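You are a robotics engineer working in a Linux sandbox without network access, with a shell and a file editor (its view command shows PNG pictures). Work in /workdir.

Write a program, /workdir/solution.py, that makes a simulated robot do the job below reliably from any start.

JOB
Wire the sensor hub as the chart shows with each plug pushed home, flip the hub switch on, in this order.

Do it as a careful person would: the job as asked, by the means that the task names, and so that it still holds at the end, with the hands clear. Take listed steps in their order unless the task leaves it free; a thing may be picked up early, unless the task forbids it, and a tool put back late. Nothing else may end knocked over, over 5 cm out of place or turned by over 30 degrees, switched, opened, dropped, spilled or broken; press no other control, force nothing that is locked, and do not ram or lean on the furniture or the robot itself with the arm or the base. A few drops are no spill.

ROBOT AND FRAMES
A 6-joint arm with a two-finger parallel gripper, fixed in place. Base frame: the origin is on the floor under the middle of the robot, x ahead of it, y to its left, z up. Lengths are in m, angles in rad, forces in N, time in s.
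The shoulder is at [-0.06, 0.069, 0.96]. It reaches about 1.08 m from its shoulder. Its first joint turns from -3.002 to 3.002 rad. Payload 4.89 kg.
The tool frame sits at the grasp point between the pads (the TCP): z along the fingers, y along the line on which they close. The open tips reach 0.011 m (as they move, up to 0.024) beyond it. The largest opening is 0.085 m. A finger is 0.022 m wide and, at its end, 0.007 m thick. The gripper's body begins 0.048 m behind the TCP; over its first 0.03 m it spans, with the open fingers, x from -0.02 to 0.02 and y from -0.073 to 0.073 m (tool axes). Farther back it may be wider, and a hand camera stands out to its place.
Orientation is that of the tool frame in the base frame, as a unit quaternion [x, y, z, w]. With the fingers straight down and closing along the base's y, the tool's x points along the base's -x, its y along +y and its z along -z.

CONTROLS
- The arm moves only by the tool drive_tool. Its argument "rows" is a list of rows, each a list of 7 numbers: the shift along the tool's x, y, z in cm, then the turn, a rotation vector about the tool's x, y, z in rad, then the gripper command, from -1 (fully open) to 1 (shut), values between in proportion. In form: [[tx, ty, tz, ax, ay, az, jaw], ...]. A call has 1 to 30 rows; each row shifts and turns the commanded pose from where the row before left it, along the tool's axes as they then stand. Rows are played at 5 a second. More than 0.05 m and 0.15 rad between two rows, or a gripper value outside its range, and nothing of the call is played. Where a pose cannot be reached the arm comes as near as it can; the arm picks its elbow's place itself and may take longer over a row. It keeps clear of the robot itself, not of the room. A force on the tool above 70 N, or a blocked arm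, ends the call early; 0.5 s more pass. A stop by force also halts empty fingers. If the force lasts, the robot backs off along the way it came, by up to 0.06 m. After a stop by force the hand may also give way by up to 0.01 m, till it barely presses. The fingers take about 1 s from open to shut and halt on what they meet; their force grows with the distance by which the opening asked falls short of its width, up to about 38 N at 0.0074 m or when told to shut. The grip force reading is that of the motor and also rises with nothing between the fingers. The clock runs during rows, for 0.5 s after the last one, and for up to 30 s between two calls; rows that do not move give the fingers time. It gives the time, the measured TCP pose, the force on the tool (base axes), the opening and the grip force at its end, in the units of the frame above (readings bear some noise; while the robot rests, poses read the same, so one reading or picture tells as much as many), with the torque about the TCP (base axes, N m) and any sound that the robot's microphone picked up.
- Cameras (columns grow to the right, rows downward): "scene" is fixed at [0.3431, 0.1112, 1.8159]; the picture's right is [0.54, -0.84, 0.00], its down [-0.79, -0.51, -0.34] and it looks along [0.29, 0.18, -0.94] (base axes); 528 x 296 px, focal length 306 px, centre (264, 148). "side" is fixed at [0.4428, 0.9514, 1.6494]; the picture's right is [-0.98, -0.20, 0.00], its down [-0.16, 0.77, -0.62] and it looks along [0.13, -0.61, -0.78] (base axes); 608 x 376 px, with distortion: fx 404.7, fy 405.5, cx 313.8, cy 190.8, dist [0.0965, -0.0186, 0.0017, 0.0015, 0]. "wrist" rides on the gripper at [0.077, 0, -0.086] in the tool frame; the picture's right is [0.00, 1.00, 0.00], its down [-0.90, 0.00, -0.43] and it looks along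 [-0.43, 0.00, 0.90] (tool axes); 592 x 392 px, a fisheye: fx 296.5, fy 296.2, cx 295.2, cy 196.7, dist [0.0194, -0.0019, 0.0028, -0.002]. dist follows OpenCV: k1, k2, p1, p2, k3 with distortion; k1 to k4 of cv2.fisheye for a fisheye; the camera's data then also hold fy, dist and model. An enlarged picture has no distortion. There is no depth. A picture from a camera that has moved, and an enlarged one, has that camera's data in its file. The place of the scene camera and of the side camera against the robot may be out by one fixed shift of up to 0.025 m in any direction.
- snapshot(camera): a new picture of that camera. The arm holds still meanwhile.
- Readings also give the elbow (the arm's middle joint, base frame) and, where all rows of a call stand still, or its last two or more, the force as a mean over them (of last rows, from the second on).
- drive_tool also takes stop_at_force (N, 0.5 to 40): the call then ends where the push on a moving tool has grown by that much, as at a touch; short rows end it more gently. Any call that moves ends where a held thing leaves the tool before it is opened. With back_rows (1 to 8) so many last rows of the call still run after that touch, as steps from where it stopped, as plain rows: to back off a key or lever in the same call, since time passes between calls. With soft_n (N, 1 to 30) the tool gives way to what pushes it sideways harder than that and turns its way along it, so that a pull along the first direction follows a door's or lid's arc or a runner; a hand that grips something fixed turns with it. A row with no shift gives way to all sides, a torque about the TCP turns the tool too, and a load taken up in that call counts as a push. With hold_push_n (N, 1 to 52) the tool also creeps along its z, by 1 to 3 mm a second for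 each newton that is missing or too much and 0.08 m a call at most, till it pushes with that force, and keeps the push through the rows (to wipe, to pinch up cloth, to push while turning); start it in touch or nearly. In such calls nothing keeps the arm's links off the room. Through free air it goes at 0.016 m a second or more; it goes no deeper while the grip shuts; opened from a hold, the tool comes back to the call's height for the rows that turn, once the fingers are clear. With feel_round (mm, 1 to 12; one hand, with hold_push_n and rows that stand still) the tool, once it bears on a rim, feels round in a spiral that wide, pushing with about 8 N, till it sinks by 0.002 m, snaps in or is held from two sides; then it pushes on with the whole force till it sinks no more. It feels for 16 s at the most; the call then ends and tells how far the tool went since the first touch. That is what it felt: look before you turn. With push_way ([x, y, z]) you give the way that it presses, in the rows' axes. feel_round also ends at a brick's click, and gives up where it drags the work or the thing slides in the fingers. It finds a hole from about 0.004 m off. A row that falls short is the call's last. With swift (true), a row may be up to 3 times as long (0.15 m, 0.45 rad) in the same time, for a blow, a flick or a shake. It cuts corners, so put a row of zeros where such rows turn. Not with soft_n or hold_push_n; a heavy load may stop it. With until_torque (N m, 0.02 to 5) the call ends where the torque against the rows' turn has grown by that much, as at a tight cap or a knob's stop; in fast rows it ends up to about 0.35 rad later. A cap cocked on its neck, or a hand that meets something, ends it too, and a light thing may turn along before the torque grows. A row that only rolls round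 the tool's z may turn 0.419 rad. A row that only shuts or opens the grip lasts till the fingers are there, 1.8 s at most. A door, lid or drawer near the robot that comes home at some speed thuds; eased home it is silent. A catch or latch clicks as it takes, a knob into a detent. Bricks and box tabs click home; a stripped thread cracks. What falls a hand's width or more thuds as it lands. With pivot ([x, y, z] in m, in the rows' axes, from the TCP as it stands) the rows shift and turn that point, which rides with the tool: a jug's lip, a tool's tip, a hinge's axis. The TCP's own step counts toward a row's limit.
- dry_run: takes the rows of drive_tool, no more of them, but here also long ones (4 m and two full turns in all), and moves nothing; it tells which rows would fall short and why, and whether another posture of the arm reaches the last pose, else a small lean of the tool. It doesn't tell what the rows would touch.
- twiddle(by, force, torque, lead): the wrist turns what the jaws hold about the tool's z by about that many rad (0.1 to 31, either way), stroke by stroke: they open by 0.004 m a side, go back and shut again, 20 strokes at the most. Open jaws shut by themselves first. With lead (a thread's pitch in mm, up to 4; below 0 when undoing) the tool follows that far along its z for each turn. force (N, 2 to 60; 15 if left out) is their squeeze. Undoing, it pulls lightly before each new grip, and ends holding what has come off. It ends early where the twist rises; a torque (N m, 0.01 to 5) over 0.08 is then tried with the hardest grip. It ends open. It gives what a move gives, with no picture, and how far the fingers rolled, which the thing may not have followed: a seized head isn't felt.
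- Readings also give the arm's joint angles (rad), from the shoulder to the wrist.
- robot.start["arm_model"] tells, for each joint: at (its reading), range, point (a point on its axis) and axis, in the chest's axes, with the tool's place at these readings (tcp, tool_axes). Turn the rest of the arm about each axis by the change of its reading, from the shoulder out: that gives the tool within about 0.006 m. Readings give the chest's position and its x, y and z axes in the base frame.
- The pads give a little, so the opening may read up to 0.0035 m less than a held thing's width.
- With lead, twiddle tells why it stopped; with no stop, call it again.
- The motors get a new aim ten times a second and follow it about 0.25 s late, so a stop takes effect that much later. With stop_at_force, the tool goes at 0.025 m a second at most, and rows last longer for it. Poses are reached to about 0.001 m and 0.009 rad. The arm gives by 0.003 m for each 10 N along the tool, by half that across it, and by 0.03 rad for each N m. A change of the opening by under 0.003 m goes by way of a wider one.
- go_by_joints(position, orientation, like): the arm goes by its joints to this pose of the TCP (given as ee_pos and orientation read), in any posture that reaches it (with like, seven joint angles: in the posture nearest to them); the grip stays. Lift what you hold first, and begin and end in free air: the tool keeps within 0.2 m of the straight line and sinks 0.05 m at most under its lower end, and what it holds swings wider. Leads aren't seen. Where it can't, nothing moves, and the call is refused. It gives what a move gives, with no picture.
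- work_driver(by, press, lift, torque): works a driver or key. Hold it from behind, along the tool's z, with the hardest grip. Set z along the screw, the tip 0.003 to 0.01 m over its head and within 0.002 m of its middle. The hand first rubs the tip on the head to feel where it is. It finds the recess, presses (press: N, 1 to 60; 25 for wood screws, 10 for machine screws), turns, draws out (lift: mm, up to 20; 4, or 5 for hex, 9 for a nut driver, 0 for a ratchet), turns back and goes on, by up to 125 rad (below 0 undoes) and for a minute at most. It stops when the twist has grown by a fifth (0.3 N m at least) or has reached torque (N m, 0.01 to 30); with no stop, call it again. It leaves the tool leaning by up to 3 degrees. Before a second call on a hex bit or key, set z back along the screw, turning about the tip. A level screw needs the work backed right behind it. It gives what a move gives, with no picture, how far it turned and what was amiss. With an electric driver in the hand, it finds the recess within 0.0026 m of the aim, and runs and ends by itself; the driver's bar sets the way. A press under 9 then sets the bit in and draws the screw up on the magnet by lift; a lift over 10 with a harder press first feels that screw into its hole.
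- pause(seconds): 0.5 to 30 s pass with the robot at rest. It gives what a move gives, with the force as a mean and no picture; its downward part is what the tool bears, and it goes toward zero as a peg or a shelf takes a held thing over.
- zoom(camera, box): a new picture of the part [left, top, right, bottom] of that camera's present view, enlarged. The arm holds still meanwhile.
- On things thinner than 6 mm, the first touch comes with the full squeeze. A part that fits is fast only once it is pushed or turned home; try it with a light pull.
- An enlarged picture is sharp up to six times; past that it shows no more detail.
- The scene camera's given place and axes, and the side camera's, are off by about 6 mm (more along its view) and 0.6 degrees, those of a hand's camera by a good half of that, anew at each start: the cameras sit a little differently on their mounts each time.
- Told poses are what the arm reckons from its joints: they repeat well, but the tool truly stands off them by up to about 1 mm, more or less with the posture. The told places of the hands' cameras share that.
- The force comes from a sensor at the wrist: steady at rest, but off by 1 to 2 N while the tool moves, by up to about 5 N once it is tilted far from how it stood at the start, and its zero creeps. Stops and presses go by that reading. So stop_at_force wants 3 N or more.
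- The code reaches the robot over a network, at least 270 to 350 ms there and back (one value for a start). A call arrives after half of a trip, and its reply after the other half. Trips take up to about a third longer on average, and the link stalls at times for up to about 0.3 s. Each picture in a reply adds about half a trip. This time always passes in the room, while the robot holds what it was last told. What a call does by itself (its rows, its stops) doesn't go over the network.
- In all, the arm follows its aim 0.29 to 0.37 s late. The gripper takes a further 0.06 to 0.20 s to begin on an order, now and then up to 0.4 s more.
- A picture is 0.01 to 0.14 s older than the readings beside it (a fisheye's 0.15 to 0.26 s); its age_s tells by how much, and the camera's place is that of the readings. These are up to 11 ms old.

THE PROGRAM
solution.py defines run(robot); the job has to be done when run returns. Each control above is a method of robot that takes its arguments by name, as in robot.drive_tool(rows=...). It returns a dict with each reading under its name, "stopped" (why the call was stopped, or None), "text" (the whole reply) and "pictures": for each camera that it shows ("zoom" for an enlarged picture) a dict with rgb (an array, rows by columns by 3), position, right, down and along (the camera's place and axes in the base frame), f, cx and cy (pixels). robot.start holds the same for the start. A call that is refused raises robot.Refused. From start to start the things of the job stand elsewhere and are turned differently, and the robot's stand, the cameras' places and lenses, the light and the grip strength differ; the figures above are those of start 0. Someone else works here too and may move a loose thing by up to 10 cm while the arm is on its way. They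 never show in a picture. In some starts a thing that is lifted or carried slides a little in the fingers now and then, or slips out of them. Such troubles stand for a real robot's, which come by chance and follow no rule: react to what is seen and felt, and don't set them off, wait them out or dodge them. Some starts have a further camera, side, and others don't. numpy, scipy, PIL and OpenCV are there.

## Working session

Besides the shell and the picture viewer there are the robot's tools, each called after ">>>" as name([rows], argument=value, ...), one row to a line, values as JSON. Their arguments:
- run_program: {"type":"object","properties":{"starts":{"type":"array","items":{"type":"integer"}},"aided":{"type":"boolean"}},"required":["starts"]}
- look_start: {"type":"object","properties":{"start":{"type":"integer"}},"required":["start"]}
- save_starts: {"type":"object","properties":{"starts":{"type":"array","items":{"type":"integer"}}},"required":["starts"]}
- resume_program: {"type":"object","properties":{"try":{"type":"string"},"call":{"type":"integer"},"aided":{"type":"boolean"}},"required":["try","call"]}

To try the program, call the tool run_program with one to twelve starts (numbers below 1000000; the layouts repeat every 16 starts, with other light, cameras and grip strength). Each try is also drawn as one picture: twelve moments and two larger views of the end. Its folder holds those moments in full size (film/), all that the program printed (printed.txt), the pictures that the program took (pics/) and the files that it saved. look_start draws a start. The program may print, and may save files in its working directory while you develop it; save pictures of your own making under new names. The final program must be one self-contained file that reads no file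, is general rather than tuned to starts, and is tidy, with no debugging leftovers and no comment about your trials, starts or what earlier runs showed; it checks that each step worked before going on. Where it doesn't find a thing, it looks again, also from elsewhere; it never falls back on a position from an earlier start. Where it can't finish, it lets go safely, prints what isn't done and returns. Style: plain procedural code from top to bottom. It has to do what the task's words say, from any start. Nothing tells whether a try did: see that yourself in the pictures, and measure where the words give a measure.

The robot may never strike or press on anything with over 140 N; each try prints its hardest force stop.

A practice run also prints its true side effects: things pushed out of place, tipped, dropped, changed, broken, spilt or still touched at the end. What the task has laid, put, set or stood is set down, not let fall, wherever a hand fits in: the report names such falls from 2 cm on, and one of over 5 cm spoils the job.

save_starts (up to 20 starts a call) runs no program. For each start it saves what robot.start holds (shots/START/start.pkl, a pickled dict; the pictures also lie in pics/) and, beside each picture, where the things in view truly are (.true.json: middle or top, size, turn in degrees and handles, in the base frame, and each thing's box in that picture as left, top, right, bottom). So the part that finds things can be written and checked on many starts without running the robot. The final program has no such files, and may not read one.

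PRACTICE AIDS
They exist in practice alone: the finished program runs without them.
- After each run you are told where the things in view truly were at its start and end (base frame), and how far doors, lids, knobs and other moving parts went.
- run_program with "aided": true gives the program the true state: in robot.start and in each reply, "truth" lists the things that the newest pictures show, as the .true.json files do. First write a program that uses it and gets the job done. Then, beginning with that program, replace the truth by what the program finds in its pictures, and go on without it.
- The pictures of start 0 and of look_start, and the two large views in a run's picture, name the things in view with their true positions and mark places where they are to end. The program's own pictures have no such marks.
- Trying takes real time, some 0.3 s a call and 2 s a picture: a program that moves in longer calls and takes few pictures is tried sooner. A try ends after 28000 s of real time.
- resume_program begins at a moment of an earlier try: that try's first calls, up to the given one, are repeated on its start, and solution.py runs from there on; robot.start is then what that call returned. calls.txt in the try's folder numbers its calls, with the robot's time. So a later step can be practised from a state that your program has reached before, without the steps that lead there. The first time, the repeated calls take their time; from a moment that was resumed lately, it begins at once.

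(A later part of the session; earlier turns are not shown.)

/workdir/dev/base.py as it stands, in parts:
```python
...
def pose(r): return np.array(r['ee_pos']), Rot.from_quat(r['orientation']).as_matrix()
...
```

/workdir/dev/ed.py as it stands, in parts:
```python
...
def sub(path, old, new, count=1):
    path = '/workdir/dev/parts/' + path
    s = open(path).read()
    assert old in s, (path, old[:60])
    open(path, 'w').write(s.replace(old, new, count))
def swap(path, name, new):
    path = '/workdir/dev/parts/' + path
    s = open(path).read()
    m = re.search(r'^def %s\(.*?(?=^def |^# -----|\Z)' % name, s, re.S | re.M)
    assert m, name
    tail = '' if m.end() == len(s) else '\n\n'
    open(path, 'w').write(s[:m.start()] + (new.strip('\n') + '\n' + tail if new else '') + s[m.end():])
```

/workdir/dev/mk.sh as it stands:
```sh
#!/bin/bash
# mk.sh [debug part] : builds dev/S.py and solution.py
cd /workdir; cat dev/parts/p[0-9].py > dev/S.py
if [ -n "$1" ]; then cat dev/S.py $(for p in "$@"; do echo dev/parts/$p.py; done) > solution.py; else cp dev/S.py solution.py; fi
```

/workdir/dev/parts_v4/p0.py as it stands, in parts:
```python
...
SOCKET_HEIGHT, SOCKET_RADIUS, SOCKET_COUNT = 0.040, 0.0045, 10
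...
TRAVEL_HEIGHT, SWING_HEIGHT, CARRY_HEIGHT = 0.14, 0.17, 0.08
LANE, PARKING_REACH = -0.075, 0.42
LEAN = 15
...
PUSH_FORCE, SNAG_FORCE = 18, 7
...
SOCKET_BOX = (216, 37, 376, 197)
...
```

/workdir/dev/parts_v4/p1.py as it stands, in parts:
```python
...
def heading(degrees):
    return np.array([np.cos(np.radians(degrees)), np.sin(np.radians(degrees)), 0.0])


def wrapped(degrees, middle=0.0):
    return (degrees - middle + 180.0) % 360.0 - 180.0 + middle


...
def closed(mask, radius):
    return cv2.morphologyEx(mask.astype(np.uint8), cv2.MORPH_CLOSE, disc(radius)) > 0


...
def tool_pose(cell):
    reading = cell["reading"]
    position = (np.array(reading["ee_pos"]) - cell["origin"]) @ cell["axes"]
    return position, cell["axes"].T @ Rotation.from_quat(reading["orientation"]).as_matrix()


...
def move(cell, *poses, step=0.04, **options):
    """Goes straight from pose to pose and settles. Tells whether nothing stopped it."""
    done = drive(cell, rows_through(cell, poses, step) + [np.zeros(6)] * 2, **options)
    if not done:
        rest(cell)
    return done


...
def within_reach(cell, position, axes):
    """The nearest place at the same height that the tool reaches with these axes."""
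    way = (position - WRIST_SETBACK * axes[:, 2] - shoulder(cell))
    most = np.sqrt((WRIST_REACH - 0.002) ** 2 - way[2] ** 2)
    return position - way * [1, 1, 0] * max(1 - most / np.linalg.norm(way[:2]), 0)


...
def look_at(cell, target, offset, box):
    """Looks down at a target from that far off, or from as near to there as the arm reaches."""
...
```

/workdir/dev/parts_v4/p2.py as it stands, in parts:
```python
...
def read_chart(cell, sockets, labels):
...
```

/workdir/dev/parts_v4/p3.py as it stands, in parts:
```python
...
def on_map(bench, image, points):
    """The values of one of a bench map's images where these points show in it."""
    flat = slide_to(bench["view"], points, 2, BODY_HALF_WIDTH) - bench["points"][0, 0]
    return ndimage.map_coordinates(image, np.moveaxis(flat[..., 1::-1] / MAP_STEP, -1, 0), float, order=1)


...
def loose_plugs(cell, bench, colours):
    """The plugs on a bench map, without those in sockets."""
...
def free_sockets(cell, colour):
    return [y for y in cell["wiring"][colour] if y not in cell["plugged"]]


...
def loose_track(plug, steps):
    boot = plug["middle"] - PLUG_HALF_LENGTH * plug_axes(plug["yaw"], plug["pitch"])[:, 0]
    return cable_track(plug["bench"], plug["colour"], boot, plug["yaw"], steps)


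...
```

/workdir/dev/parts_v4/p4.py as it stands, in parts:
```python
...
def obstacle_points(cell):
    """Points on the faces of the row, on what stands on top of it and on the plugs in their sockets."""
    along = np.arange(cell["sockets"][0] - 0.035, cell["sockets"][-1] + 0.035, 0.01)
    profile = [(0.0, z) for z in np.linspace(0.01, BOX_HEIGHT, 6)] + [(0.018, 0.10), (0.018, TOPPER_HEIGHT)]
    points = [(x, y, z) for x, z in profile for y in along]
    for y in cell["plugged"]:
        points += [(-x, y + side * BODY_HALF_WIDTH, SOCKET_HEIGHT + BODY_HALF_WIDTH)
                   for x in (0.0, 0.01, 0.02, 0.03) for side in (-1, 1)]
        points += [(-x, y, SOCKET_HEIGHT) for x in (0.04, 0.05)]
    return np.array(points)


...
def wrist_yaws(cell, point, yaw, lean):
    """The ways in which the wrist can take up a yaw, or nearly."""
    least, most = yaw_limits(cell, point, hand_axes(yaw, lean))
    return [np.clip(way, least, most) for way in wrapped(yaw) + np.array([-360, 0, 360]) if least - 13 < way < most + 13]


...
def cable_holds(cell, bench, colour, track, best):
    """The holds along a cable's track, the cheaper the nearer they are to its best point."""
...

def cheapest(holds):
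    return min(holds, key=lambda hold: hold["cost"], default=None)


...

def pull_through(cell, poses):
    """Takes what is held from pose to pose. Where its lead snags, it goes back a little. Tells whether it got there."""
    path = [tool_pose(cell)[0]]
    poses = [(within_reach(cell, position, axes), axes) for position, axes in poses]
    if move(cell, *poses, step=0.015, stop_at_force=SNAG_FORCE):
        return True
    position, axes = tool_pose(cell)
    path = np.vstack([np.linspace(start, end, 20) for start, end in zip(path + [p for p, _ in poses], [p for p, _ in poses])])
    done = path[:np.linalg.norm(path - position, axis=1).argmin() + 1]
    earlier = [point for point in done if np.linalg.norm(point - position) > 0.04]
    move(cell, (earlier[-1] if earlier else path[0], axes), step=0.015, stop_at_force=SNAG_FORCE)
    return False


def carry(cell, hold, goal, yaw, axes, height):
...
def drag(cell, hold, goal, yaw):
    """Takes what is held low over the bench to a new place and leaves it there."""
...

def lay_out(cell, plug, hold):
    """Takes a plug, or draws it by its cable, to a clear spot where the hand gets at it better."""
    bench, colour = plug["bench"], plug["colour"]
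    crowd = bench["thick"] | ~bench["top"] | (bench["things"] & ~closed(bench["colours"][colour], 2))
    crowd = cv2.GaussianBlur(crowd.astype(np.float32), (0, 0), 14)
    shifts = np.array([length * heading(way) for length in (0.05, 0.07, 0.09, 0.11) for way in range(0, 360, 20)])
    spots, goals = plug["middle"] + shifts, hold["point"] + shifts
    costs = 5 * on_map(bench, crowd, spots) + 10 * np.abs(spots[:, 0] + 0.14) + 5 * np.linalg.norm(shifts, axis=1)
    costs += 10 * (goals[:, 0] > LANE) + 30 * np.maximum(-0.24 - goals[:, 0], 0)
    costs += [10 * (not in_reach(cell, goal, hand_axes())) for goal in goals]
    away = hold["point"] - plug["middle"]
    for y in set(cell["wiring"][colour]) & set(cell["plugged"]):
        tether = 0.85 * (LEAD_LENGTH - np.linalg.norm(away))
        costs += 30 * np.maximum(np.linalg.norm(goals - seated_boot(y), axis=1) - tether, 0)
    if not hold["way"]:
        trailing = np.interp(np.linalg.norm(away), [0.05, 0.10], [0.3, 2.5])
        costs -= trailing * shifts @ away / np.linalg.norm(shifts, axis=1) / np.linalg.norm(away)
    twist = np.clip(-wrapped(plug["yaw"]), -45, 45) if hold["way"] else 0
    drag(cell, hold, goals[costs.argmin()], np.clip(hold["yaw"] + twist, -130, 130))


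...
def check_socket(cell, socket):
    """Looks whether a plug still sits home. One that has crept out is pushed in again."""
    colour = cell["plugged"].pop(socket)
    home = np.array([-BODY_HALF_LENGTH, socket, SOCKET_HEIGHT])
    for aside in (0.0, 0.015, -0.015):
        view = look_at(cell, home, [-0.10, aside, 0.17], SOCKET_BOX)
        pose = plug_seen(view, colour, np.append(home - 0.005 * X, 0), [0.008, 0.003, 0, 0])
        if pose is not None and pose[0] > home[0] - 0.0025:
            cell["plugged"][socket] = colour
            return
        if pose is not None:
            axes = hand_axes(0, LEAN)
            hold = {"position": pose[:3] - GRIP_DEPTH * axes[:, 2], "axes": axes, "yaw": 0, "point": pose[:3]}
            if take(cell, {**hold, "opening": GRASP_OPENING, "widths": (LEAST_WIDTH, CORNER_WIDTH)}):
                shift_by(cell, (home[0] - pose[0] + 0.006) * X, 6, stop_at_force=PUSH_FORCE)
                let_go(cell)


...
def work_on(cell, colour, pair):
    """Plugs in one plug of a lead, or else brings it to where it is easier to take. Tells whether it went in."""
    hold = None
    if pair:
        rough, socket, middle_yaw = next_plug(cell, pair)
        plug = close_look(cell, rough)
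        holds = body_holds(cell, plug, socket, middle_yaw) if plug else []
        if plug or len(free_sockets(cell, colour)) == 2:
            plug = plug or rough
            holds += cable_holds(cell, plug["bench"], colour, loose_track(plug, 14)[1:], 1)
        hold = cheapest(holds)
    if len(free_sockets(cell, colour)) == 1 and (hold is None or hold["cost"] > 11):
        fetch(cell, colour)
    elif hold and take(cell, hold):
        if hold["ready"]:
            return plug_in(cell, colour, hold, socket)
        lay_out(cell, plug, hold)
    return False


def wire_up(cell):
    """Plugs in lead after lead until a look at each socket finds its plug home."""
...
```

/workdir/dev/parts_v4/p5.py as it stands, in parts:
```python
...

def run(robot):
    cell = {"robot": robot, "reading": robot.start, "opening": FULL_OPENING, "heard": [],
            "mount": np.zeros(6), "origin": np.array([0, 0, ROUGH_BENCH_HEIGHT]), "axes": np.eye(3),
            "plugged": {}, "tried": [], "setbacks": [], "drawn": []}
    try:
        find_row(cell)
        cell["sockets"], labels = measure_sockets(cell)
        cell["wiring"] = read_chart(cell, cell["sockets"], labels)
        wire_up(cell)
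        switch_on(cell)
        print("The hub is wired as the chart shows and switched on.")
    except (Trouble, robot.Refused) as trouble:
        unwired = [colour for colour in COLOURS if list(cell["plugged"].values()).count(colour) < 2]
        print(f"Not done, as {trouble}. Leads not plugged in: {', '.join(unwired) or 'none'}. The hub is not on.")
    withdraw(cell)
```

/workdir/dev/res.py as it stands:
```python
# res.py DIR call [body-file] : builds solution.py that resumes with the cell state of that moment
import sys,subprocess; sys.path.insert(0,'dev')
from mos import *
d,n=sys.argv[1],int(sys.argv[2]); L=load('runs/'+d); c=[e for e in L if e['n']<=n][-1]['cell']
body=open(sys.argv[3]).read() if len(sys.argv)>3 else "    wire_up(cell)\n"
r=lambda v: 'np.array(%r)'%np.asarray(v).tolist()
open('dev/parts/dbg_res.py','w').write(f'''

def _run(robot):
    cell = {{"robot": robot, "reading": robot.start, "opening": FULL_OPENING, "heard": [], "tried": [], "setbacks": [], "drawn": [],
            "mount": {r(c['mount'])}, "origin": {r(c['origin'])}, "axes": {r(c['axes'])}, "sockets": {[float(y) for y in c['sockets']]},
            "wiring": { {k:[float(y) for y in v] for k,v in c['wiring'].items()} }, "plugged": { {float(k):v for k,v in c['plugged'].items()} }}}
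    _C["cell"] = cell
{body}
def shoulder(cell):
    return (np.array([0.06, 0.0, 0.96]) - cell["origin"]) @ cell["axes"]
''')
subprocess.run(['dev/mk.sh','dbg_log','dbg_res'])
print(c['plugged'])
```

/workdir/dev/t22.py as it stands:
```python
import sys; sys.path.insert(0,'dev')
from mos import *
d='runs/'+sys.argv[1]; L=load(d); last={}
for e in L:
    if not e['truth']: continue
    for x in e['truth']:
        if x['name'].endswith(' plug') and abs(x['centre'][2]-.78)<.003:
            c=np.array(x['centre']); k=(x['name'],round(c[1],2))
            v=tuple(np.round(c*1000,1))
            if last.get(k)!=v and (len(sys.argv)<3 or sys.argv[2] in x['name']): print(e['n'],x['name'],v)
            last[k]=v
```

View /workdir/dev/g2.png

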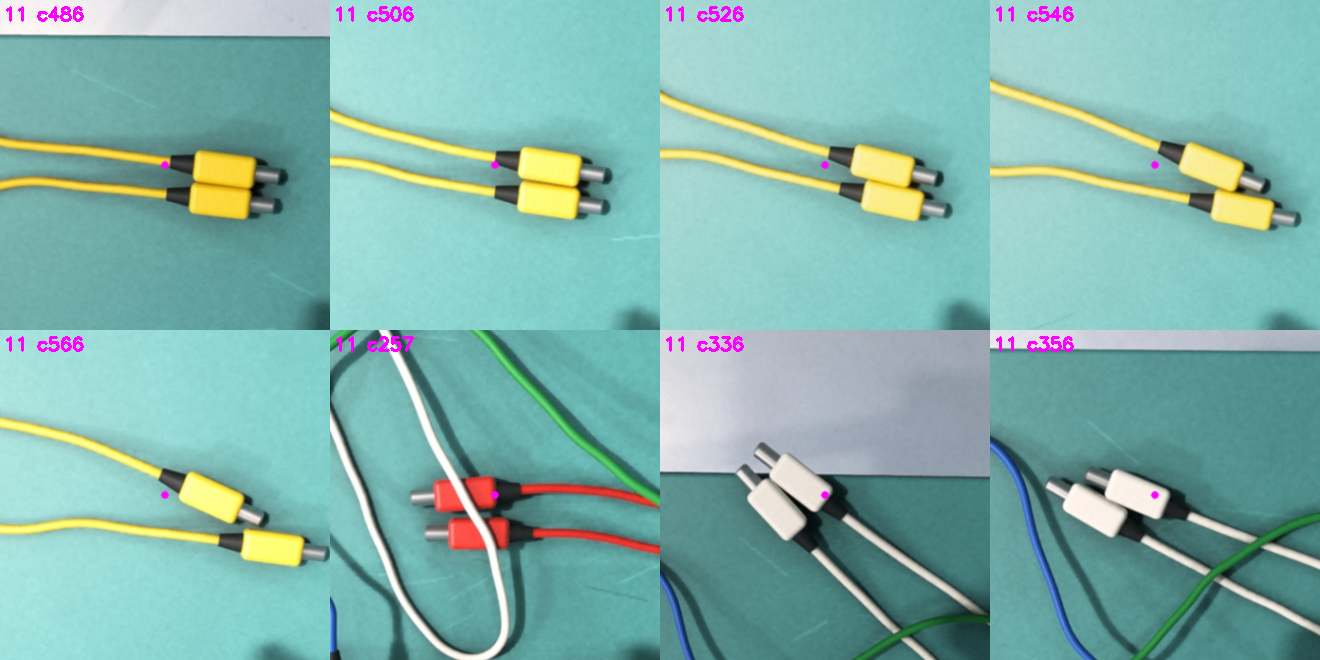

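```bash
cd /workdir; cat dev/ed.py
python3 - <<'E'
import sys; sys.path.insert(0,'/workdir/dev')
from ed import *
import inspect; print(inspect.getsource(sub))
E
cat dev/parts/p2.py
```

```text
import re
def sub(path, old, new, count=1):
    path = '/workdir/dev/parts/' + path
    s = open(path).read()
    assert old in s, (path, old[:60])
    open(path, 'w').write(s.replace(old, new, count))
def swap(path, name, new):
    path = '/workdir/dev/parts/' + path
    s = open(path).read()
    m = re.search(r'^def %s\(.*?(?=^def |^# -----|\Z)' % name, s, re.S | re.M)
    assert m, name
    tail = '' if m.end() == len(s) else '\n\n'
    open(path, 'w').write(s[:m.start()] + (new.strip('\n') + '\n' + tail if new else '') + s[m.end():])
def sub(path, old, new, count=1):
    path = '/workdir/dev/parts/' + path
    s = open(path).read()
    assert old in s, (path, old[:60])
    open(path, 'w').write(s.replace(old, new, count))



# ---------------------------------------------------------------- the sockets

def rebase(cell, origin, yaw):
    """Moves the bench frame to a point and heading given in it."""
    cell["origin"] = cell["origin"] + cell["axes"] @ origin
    cell["axes"] = cell["axes"] @ turn(Z, yaw)


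def knob_and_row(view):
    """The red knob's place and the heading of the row, which has an orange device on either side."""
    step = 0.002
    corner = view["position"] * [1, 1, 0] + [-0.1, -0.7, KNOB_HEIGHT - 0.008]
    points = sheet_points(corner, X, Y, 0.8, 1.4, step)
    red, blue = chroma(sample(view, points))
    knobs = blobs(opened((red > 0.6) & (blue > -0.45), 0.009 / step), 80)
    orange = blobs(opened((red > 0.15) & (blue < -0.6), 0.010 / step), 150)
    if len(orange) < 2:
        return None
    right, left = sorted((points[part].mean(0) for part in orange[:2]), key=lambda p: p[1])
    yaw = np.degrees(np.arctan2(right[0] - left[0], left[1] - right[1]))
    for knob in (points[part].mean(0) for part in knobs):
        if abs((knob - left) @ heading(yaw)) < 0.04 and right[1] < knob[1] < left[1]:
            return knob, yaw
    return None


def find_row(cell):
    """Sets the bench frame roughly, with the switch's knob at y = 0."""
    scene = placed(cell, cell["robot"].start["pictures"]["scene"])
    points = sheet_points([0.0, -1.2, 0.0], X, Y, 1.6, 2.4, 0.01)
    bench = opened(is_bench(sample(scene, points)), 3)
    middle = points[bench].mean(0) if bench.any() else np.array([0.8, 0.0, 0.0])
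    for back, aside in ((0.30, 0.05), (0.22, 0.2), (0.22, -0.15), (0.40, 0.05), (0.15, 0.05)):
        found = knob_and_row(look_from(cell, middle + [-back, aside, 0.52], 0, 10, WIDE_BOX))
        if found:
            knob, yaw = found
            rebase(cell, knob * [1, 1, 0] - KNOB_SETBACK * heading(yaw), yaw)
            return
    raise Trouble("the hub was not found")


def holes_seen(view):
    """Lines of sight to the dark round holes in the faces of the row."""
    step, half = 0.0004, 17
    corner = [0.0, view["position"][1] + 0.3, SOCKET_HEIGHT + 0.028]
    points = sheet_points(corner, -Y, -Z, 0.6, 0.056, step)
    grey = sample(view, points).max(-1).astype(np.float32)
    inside = cv2.erode((grey > 0).astype(np.uint8), disc(half)) > 0
    radius = np.hypot(*np.mgrid[-half:half + 1, -half:half + 1]) * step
    pattern = np.clip((radius - SOCKET_RADIUS) / step / 2, -0.5, 0.5).astype(np.float32)
    padded = cv2.copyMakeBorder(np.log(grey + 5), *[half] * 4, cv2.BORDER_REPLICATE)
    match = cv2.matchTemplate(padded, pattern, cv2.TM_CCOEFF_NORMED) * inside
    lines = []
    for row, column in np.argwhere((match > 0.82) & (match == ndimage.maximum_filter(match, 41))):
        near = np.s_[max(row - 4, 0):row + 5, max(column - 4, 0):column + 5]
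        weights = np.maximum(match[near] - 0.9 * match[row, column], 0)
        middle = np.average(points[near].reshape(-1, 3), 0, weights.ravel())
        lines.append(sight_line(view, project(view, middle)))
    return lines


def fit_sockets(views):
    """Fits the row of sockets and the hand camera's mounting error to the holes in these views.

    Gives (mount, a point on the row, its yaw, each socket's y from there), or None.
    """
    seen = [(view, line, slide_to(view, view["position"] + line, 2, SOCKET_HEIGHT))
            for view in views for line in holes_seen(view)]
    if len(seen) < 2 * SOCKET_COUNT:
        return None
    places = np.array([place for _, _, place in seen])
    trials = [(x, slope) for x in np.arange(-0.04, 0.04, 0.002) for slope in np.arange(-0.1, 0.1, 0.01)]
    off = min((np.abs(places[:, 0] - x - slope * places[:, 1]) for x, slope in trials),
              key=lambda off: np.minimum(off, 0.012).sum())
    seen = sorted((s for s, d in zip(seen, off) if d < 0.012), key=lambda s: s[2][1])
    gaps = np.flatnonzero(np.diff([place[1] for _, _, place in seen]) > 0.015) + 1
    groups = np.split(np.arange(len(seen)), gaps)
    if len(groups) > SOCKET_COUNT:
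        groups = [group for group in groups if len(group) > 1]
    if len(groups) != SOCKET_COUNT:
        return None
    members = [(k, *seen[i]) for k, group in enumerate(groups) for i in group]

    def misses(values):
        shift, twist = values[:3], Rotation.from_rotvec(values[3:6]).as_matrix()
        out = [shift / 0.01, values[3:6] / 0.02]
        for k, view, line, _ in members:
            hole = [values[6] + values[7] * values[9 + k], values[9 + k], values[8]]
            eye = view["position"] + shift @ view["axes"]
            out.append(np.cross(hole - eye, twist @ view["axes"] @ line @ view["axes"]) / 0.001)
        return np.concatenate(out)

    first = [0] * 8 + [SOCKET_HEIGHT] + [seen[group[0]][2][1] for group in groups]
    fit = least_squares(misses, first, x_scale=0.001, loss="soft_l1", f_scale=0.5)
    if np.median(np.abs(fit.fun)) > 0.5:
        return None
    x, slope, height = fit.x[6:9]
    return (fit.x[:6], np.array([x, 0.0, height - SOCKET_HEIGHT]), -np.degrees(np.arctan(slope)),
            fit.x[9:] * np.hypot(1, slope))


def label_above(view, y):
    """What is printed over a socket, dark on light, 4 pixels to the millimetre."""
    points = sheet_points([0.0, y + 0.028, BOX_HEIGHT + 0.002], -Y, -Z, 0.056, 0.026, 0.00025)
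    return cv2.cvtColor(sample(view, points), cv2.COLOR_RGB2GRAY)


def measure_sockets(cell):
    """Fixes the bench frame and the camera's mount. Gives each socket's y and its label."""
    pictures = []
    for aside in (0.0, 0.04, -0.04):
        for y, yaw in ((-0.19, 0), (-0.02, -35), (-0.02, 0), (0.11, 0), (0.10, 35), (0.26, 0)):
            place, tilt = ([-0.16, y + aside, 0.21], 20) if yaw else ([-0.20, y + aside, 0.17], 42)
            pictures.append(look_from(cell, place, yaw, tilt, ROW_BOX)["raw"])
        fit = fit_sockets([placed(cell, picture) for picture in pictures])
        if fit:
            cell["mount"], origin, yaw, sockets = fit
            rebase(cell, origin, yaw)
            views = [placed(cell, picture, cell["mount"]) for picture in pictures]
            level = [view for view in views if abs(view["axes"][2, 1]) < 0.2]
            labels = [label_above(min(level, key=lambda v: abs(v["position"][1] - y)), y) for y in sockets]
            return sockets, labels
    raise Trouble("the sockets were not found")


# ---------------------------------------------------------------- the chart

def colour_bars(rgb):
    """The chart's coloured bars from the top down, each as (colour, left end, right end)."""
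    bars = []
    for colour, mask in hues(rgb).items():
        for part in blobs(opened(mask, 1), 300):
            pixels = np.argwhere(part)[:, ::-1].astype(float)
            middle = pixels.mean(0)
            spreads, ways = np.linalg.eigh(np.cov(pixels.T))
            way = ways[:, 1] * np.sign(ways[0, 1])
            if spreads[1] > 60 * spreads[0] and way[0] > 0.8:
                left, right = np.percentile((pixels - middle) @ way, [0.5, 99.5])
                bars.append((colour, middle + left * way, middle + right * way))
                break
    return sorted(bars, key=lambda bar: bar[1][1])


def chart_field(grey, to_picture, row, left, right, size):
    """A field of the chart, straightened. Its sides count in bar lengths from the bars' left end."""
    u, v = np.meshgrid(np.linspace(left, right, size[0]), np.linspace(row - 0.52, row + 0.16, size[1]))
    pixels = cv2.perspectiveTransform(np.dstack([u, v]), to_picture).astype(np.float32)
    return cv2.remap(grey, pixels[..., 0], pixels[..., 1], cv2.INTER_LINEAR)


def trimmed(field):
    """Dark print on a light field, cut to the print's own extent."""
    ink = field < (np.percentile(field, 3) + np.percentile(field, 80)) / 2
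    rim = np.ones_like(ink)
    rim[2:-2, 2:-2] = False
    rows, columns = np.nonzero(ink & ~ndimage.binary_propagation(ink & rim, mask=ink))
    if len(rows) < 50:
        return field
    return field[max(rows.min() - 3, 0):rows.max() + 4, max(columns.min() - 3, 0):columns.max() + 4]


def chart_rows(rgb):
    """The chart's rows as (lead's colour, picture of the device's name, picture of the port's number).

    The white bar doesn't stand out from the paper: its row is the one that completes the column of
    dark number fields.
    """
    bars = colour_bars(rgb)
    if len(bars) != len(COLOURS) - 1:
        return None
    grey = cv2.cvtColor(rgb, cv2.COLOR_RGB2GRAY)
    ends = np.array([end for _, *both in bars for end in both])
    for white in range(len(COLOURS)):
        grid = np.array([(side, row) for row in range(len(COLOURS)) if row != white for side in (0, 1)], float)
        to_picture, _ = cv2.findHomography(grid, ends)
        if to_picture is None or np.abs(cv2.perspectiveTransform(grid[None], to_picture) - ends).max() > 3:
            continue
        names = [chart_field(grey, to_picture, row, -0.595, -0.02, (240, 80)) for row in range(len(COLOURS))]
        numbers = [chart_field(grey, to_picture, row, 1.02, 1.19, (80, 80)) for row in range(len(COLOURS))]
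        if all(np.median(number) < 0.6 * np.median(name) for name, number in zip(names, numbers)):
            colours = [bar[0] for bar in bars]
            colours.insert(white, "white")
            return [(colour, trimmed(name), trimmed(255 - number))
                    for colour, name, number in zip(colours, names, numbers)]
    return None


def likeness(label, print_, widths, heights):
    """How well a piece of the chart's print matches a label, at the best of these sizes (pixels)."""
    label = cv2.GaussianBlur(label, (0, 0), 1.5)
    sizes = [(width, height) for width in widths for height in heights]
    patterns = (cv2.GaussianBlur(cv2.resize(print_, size, interpolation=cv2.INTER_AREA), (0, 0), 1.5)
                for size in sizes)
    return max(cv2.matchTemplate(label, pattern, cv2.TM_CCOEFF_NORMED).max() for pattern in patterns)


def pair_up(rows, sockets, labels):
    """Matches the chart's print with the labels. Gives each colour's two sockets, or None."""
    scores = []
    for _, name, number in rows:
        scores.append([likeness(label, name, range(150, 216, 5), range(26, 54, 4)) for label in labels])
        scores.append([likeness(label, number, range(38, 62, 4), range(58, 78, 4)) for label in labels])
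    scores = np.array(scores)
    _, chosen = linear_sum_assignment(-scores)
    if scores[np.arange(len(chosen)), chosen].min() < 0.7:
        return None
    return {row[0]: sorted(sockets[chosen[2 * k:2 * k + 2]]) for k, row in enumerate(rows)}


def read_chart(cell, sockets, labels):
    for back, aside in ((0.12, 0.0), (0.12, 0.09), (0.12, -0.09), (0.22, 0.0), (0.06, 0.04), (0.06, -0.04)):
        view = look_from(cell, [-back, np.median(sockets) + aside, 0.42], 0, 42, CHART_BOX)
        rows = chart_rows(view["rgb"][::-1, ::-1].copy())
        wiring = rows and pair_up(rows, sockets, labels)
        if wiring:
            return wiring
    raise Trouble("the chart could not be read")
```

```bash
cd /workdir; python3 - <<'E'
import sys; sys.path.insert(0,'/workdir/dev')
from ed import *
sub('p4.py','''    """Points on the faces of the row, on what stands on top of it and on the plugs in their sockets."""''','''    """Points on the faces of the row, on what stands on top of it, and on the seated plugs and their cables."""''')
sub('p4.py','''        points += [(-x, y, SOCKET_HEIGHT) for x in (0.04, 0.05)]''','''        points += [(-x, y, SOCKET_HEIGHT) for x in (0.04, 0.05, 0.06, 0.07, 0.08)]''')
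sub('p4.py','''def cheapest(holds):''','''def crowding(bench, colour, spots):
    """How bad these spots are for laying down a plug of this colour: near other things, the row or the edge."""
    crowd = bench["thick"] | ~bench["top"] | (bench["things"] & ~closed(bench["colours"][colour], 2))
    crowd = cv2.GaussianBlur(crowd.astype(np.float32), (0, 0), 14)
    return 5 * on_map(bench, crowd, spots) + 10 * np.abs(spots[:, 0] - OPEN_BENCH)


def parting_holds(cell, bench, colour):
    """Where a lead's plugs lie side by side: holds on their cables, each with a goal away from the other plug."""
    pair = loose_plugs(cell, bench, [colour])
    if len(pair) != 2 or np.linalg.norm(pair[0]["middle"] - pair[1]["middle"]) > 0.03:
        return []
    holds = []
    for plug, twin in (pair, pair[::-1]):
        across = heading(plug["yaw"] + 90)
        shift = 0.06 * across * np.sign(across @ (plug["middle"] - twin["middle"]))
        extra = crowding(bench, colour, (plug["middle"] + shift)[None])[0] - 1.8
        holds += [{**hold, "cost": hold["cost"] + extra, "goal": hold["point"] + shift}
                  for hold in cable_holds(cell, bench, colour, loose_track(plug, 5), 0)]
    return holds


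def cheapest(holds):''')
sub('p4.py','''    bench, colour = plug["bench"], plug["colour"]
    crowd = bench["thick"] | ~bench["top"] | (bench["things"] & ~closed(bench["colours"][colour], 2))
    crowd = cv2.GaussianBlur(crowd.astype(np.float32), (0, 0), 14)
''','''    colour = plug["colour"]
''')
sub('p4.py','''    costs = 5 * on_map(bench, crowd, spots) + 10 * np.abs(spots[:, 0] + 0.14) + 5 * np.linalg.norm(shifts, axis=1)
''','''    costs = crowding(plug["bench"], colour, spots) + 5 * np.linalg.norm(shifts, axis=1)
''')
sub('p4.py','''            holds += cable_holds(cell, plug["bench"], colour, loose_track(plug, 14)[1:], 1)
''','''            holds += cable_holds(cell, plug["bench"], colour, loose_track(plug, 14)[1:], 1)
            holds += parting_holds(cell, plug["bench"], colour)
''')
sub('p4.py','''        lay_out(cell, plug, hold)
    return False''','''        if "goal" in hold:
            drag(cell, hold, hold["goal"], hold["yaw"])
        else:
            lay_out(cell, plug, hold)
    return False''')
sub('p4.py','''    for aside in (0.0, 0.015, -0.015):
        view = look_at(cell, home, [-0.10, aside, 0.17], SOCKET_BOX)''','''    for aside, slack in ((0.0, 0.0007), (0.015, 0.001), (-0.015, 0.002), (0.0, 0.002)):
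        view = look_at(cell, home, [-0.10, aside, 0.17], SOCKET_BOX)''')
sub('p4.py','''pose[0] > home[0] - 0.0025:''','''pose[0] > home[0] - slack:''')
sub('p0.py','''LANE, PARKING_REACH = -0.075, 0.42''','''LANE, OPEN_BENCH, PARKING_REACH = -0.075, -0.14, 0.42''')
E
cat > dev/body2.txt <<'E'
    wire_up(cell)
E
python3 dev/res.py 017_start111 672 dev/body2.txt; sed -n '668,676p' runs/017_start111/calls.txt | cut -c1-150
```

```text
{np.float64(0.30236011448624084): 'green', np.float64(0.012475250385718171): 'green', np.float64(-0.11745110642152148): 'blue', np.float64(0.09243034031100969): 'blue', np.float64(-0.277336603520155): 'white', np.float64(0.05254684852464771): 'white', np.float64(0.22234826361969892): 'yellow', np.float64(0.13232198282404392): 'yellow', np.float64(-0.19730732580830437): 'red'}
668 1644.2 s drive_tool
669 1647.0 s drive_tool
670 1648.3 s drive_tool
671 1650.8 s drive_tool
672 1652.1 s drive_tool
673 1655.4 s drive_tool
674 1658.3 s drive_tool
675 1658.7 s zoom
676 1660.8 s drive_tool
```

```bash
cd /workdir; cat > dev/body2.txt <<'E'
    for y in free_sockets(cell, "red"): cell["plugged"][y] = "red"
    wire_up(cell)
E
python3 dev/res.py 017_start111 672 dev/body2.txt >/dev/null
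```

```text
(no output)
```

>>> resume_program(try="017_start111", call=672, aided=true)

```text
start 111: the program ran to its end; ended at 1724 s after 43 calls; force stops 0; side effects: none; picture: runs/018_start111/film.png
truly, at the start (base frame, m): green lead middle [0.742, 0.013, 0.743]; green plug middle [0.752, 0.152, 0.747], turned 66.0 degrees; green plug middle [0.785, 0.13, 0.747], turned 41.0 degrees; yellow lead middle [0.699, -0.082, 0.743]; yellow plug middle [0.635, 0.04, 0.747], turned 102.0 degrees; yellow plug middle [0.672, 0.053, 0.747], turned 111.0 degrees; blue lead middle [0.652, 0.57, 0.743]; blue plug middle [0.671, 0.434, 0.747], turned 107.0 degrees; blue plug middle [0.709, 0.445, 0.747], turned 114.0 degrees; red lead middle [0.741, 0.481, 0.743]; red plug middle [0.73, 0.341, 0.747], turned 101.0 degrees; red plug middle [0.769, 0.351, 0.747], turned 105.0 degrees; white lead middle [0.686, 0.185, 0.743]; white plug middle [0.647, 0.317, 0.747], turned 97.0 degrees; white plug middle [0.687, 0.323, 0.747], turned 100.0 degrees; hub switch middle [0.89, 0.185, 0.823], turned to 0.0 degrees (shut 0.0, open 90.0)
truly, at the end (base frame, m): green lead middle [0.714, 0.362, 0.76]; green plug middle [0.825, 0.5, 0.78], turned 62.0 degrees; green plug middle [0.825, 0.21, 0.78], turned 142.0 degrees; yellow lead middle [0.691, 0.373, 0.759]; yellow plug middle [0.825, 0.42, 0.78], turned -13.0 degrees; yellow plug middle [0.825, 0.33, 0.78], turned -13.0 degrees; blue lead middle [0.706, 0.171, 0.759]; blue plug middle [0.825, 0.08, 0.779], turned 178.0 degrees; blue plug middle [0.825, 0.29, 0.78], turned -116.0 degrees; red lead middle [0.709, 0.127, 0.765]; red plug middle [0.825, 0.0, 0.78], turned 175.0 degrees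; red plug middle [0.825, 0.17, 0.78], turned 163.0 degrees; white lead middle [0.738, 0.099, 0.766]; white plug middle [0.825, -0.08, 0.78], turned 15.0 degrees; white plug middle [0.825, 0.25, 0.78], turned 90.0 degrees; hub switch middle [0.89, 0.185, 0.823], turned to 0.0 degrees (shut 0.0, open 90.0)
truly, parts that move: hub switch turns from 0 (shut) to 90 (open) degrees: 0 at the start, 0 to 0 on the way, 0 at the end
plugged 10 setbacks [] t 1723.3
```

```bash
cd /workdir; cut -c1-230 runs/018_start111/log.txt
```

```text
1655.4 c1         stop_at_force | None [-31.6 -27.7 140.3] F 2 -1 0 w 85.2
1658.3 c3   fit_outline ([-14.4 -276.9 40.0 0.0] 0.408) rel [5.6 0.4 0.0 0.0] err [0.1 -0.8 1.1]
1661.1 c5   fit_outline ([-14.8 -197.3 40.0 0.0] 0.538) rel [5.2 0.0 0.0 0.0] err [0.4 -0.5 1.1]
1663.5 c7   fit_outline ([-15.0 -117.3 40.0 0.0] 0.488) rel [5.0 0.2 0.0 0.0] err [0.5 -0.5 0.1]
1666.2 c9   fit_outline ([-14.8 -27.2 40.0 0.0] 0.548) rel [5.2 0.4 0.0 0.0] err [0.3 -0.6 1.1]
1668.7 c11  fit_outline ([-16.2 11.5 40.0 0.0] 0.507) rel [3.8 -1.0 0.0 0.0] err [-0.4 -0.2 1.1]
1674.1 c13        stop_at_force | None [-21.1 12.2 58.0] F 2 -1 1 w 23.6
1676.9 c15  take True {yaw=0 point=[-16.2 11.5 40.0]} tilt 15 w 14.8
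1679.0 c16        stop_at_force | None [-18.6 12.0 58.6] F -15 -4 4 w 14.8
1683.5 c18        stop_at_force | None [-23.7 11.9 97.0] F 2 -1 0 w 24.0
1688.0 c20        stop_at_force | None [-24.1 11.8 140.2] F 2 -1 1 w 24.0
1689.7 c22  fit_outline ([-14.2 12.5 40.0 0.0] 0.516) rel [5.8 0.0 0.0 0.0] err [-0.3 -0.2 1.1]
1691.9 c24  fit_outline ([-14.4 52.1 40.0 0.0] 0.432) rel [5.6 -0.4 0.0 0.0] err [-0.2 0.1 1.1]
1694.4 c26  fit_outline ([-14.8 92.6 40.0 0.0] 0.510) rel [5.2 0.2 0.0 0.0] err [0.2 -0.4 1.1]
1696.7 c28  fit_outline ([-15.0 132.5 40.0 0.0] 0.579) rel [5.0 0.2 0.0 0.0] err [0.4 -0.2 1.1]
1699.3 c30  fit_outline ([-14.6 222.3 40.0 0.0] 0.552) rel [5.4 0.0 0.0 0.0] err [-0.1 -0.1 1.1]
1702.0 c32  fit_outline ([-17.4 302.1 40.0 0.0] 0.517) rel [2.6 -0.2 0.0 0.0] err [0.7 0.1 1.1]
1707.5 c34        stop_at_force | None [-22.6 301.8 58.1] F 2 -1 1 w 24.0
1710.3 c36  take True {yaw=0 point=[-17.4 302.1 40.0]} tilt 15 w 15.2
1712.5 c37        stop_at_force | stopped in row 6: the force on the tool changed by as much as was asked; the commanded pos [-20.1 301.9 58.7] F 1 -2 3 w 15.2
1717.0 c39        stop_at_force | None [-29.9 301.7 96.3] F 2 -1 0 w 24.0
1721.4 c41        stop_at_force | None [-30.1 301.9 140.1] F 2 -1 -0 w 24.0
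1723.3 c43  fit_outline ([-14.6 302.4 40.0 0.0] 0.517) rel [5.4 0.0 0.0 0.0] err [-0.1 -0.1 1.1]
```

```bash
cd /workdir; cat > dev/lint.py <<'E'
import ast,re,sys
src=open('/workdir/dev/S.py').read(); tree=ast.parse(src)
loads={}
for n in ast.walk(tree):
    if isinstance(n,ast.Name) and isinstance(n.ctx,ast.Load): loads[n.id]=loads.get(n.id,0)+1
top=[]
for n in tree.body:
    if isinstance(n,(ast.FunctionDef,ast.ClassDef)): top.append(n.name)
    elif isinstance(n,ast.Assign): top+=[m.id for t in n.targets for m in ast.walk(t) if isinstance(m,ast.Name)]
    elif isinstance(n,(ast.Import,ast.ImportFrom)): top+=[a.asname or a.name for a in n.names]
print('unused top',[t for t in top if t not in loads and t!='run'])
import builtins
for f in tree.body:
    if isinstance(f,ast.FunctionDef):
        st={m.id for m in ast.walk(f) if isinstance(m,ast.Name) and isinstance(m.ctx,ast.Store)}|{a.arg for m in ast.walk(f) if isinstance(m,ast.arguments) for a in m.args+m.kwonlyargs+[x for x in (m.vararg,m.kwarg) if x]}|{m.name for m in ast.walk(f) if isinstance(m,(ast.FunctionDef,ast.ExceptHandler)) and m is not f and m.name}
        ld={m.id for m in ast.walk(f) if isinstance(m,ast.Name) and isinstance(m.ctx,ast.Load)}
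        if st-ld-{'_'}: print(f.name,'unused',st-ld-{'_'})
        und=ld-st-set(top)-set(dir(builtins))
        if und: print(f.name,'UNDEFINED',und)
        if st&set(top): print(f.name,'shadows',st&set(top))
for i,l in enumerate(src.splitlines(),1):
    if len(l)>120: print('long',i,len(l),l.strip()[:70])
print(len(src.splitlines()),'lines')
E
cat dev/mk.sh; dev/mk.sh; python3 dev/lint.py
```

```text
#!/bin/bash
# mk.sh [debug part] : builds dev/S.py and solution.py
cd /workdir; cat dev/parts/p[0-9].py > dev/S.py
if [ -n "$1" ]; then cat dev/S.py $(for p in "$@"; do echo dev/parts/$p.py; done) > solution.py; else cp dev/S.py solution.py; fi
unused top []
long 901 121 return [np.clip(way, least, most) for way in wrapped(yaw) + np.array([
long 1130 126 path = np.vstack([np.linspace(start, end, 20) for start, end in zip(pa
1404 lines
```

```bash
cd /workdir; python3 - <<'E'
import sys; sys.path.insert(0,'/workdir/dev')
from ed import *
sub('p4.py','''    return [np.clip(way, least, most) for way in wrapped(yaw) + np.array([-360, 0, 360]) if least - 13 < way < most + 13]''',
'''    ways = wrapped(yaw) + np.array([-360, 0, 360])
    return [np.clip(way, least, most) for way in ways if least - 13 < way < most + 13]''')
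swap('p4.py','pull_through','''
def pull_through(cell, poses):
    """Takes what is held from pose to pose. Where its lead snags, it goes back a little. Tells whether it got there."""
    poses = [(within_reach(cell, position, axes), axes) for position, axes in poses]
    corners = [tool_pose(cell)[0]] + [position for position, _ in poses]
    if move(cell, *poses, step=0.015, stop_at_force=SNAG_FORCE):
        return True
    position, axes = tool_pose(cell)
    path = np.vstack([np.linspace(start, end, 20) for start, end in zip(corners, corners[1:])])
    done = path[:np.linalg.norm(path - position, axis=1).argmin() + 1]
    earlier = [point for point in done if np.linalg.norm(point - position) > 0.04]
    move(cell, (earlier[-1] if earlier else path[0], axes), step=0.015, stop_at_force=SNAG_FORCE)
    return False
''')
sub('p2.py','''def read_chart(cell, sockets, labels):
''','''def read_chart(cell, sockets, labels):
    """Looks at the chart behind the row. Gives each colour's two sockets, the right one first."""
''')
sub('p5.py','''def run(robot):
''','''def run(robot):
    """Does the job. The cell holds the robot's last reading and all that has been found out or done."""
''')
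E
dev/mk.sh dbg_log; python3 dev/lint.py; cp -r dev/parts dev/parts_v5
```

```text
unused top []
1407 lines
```

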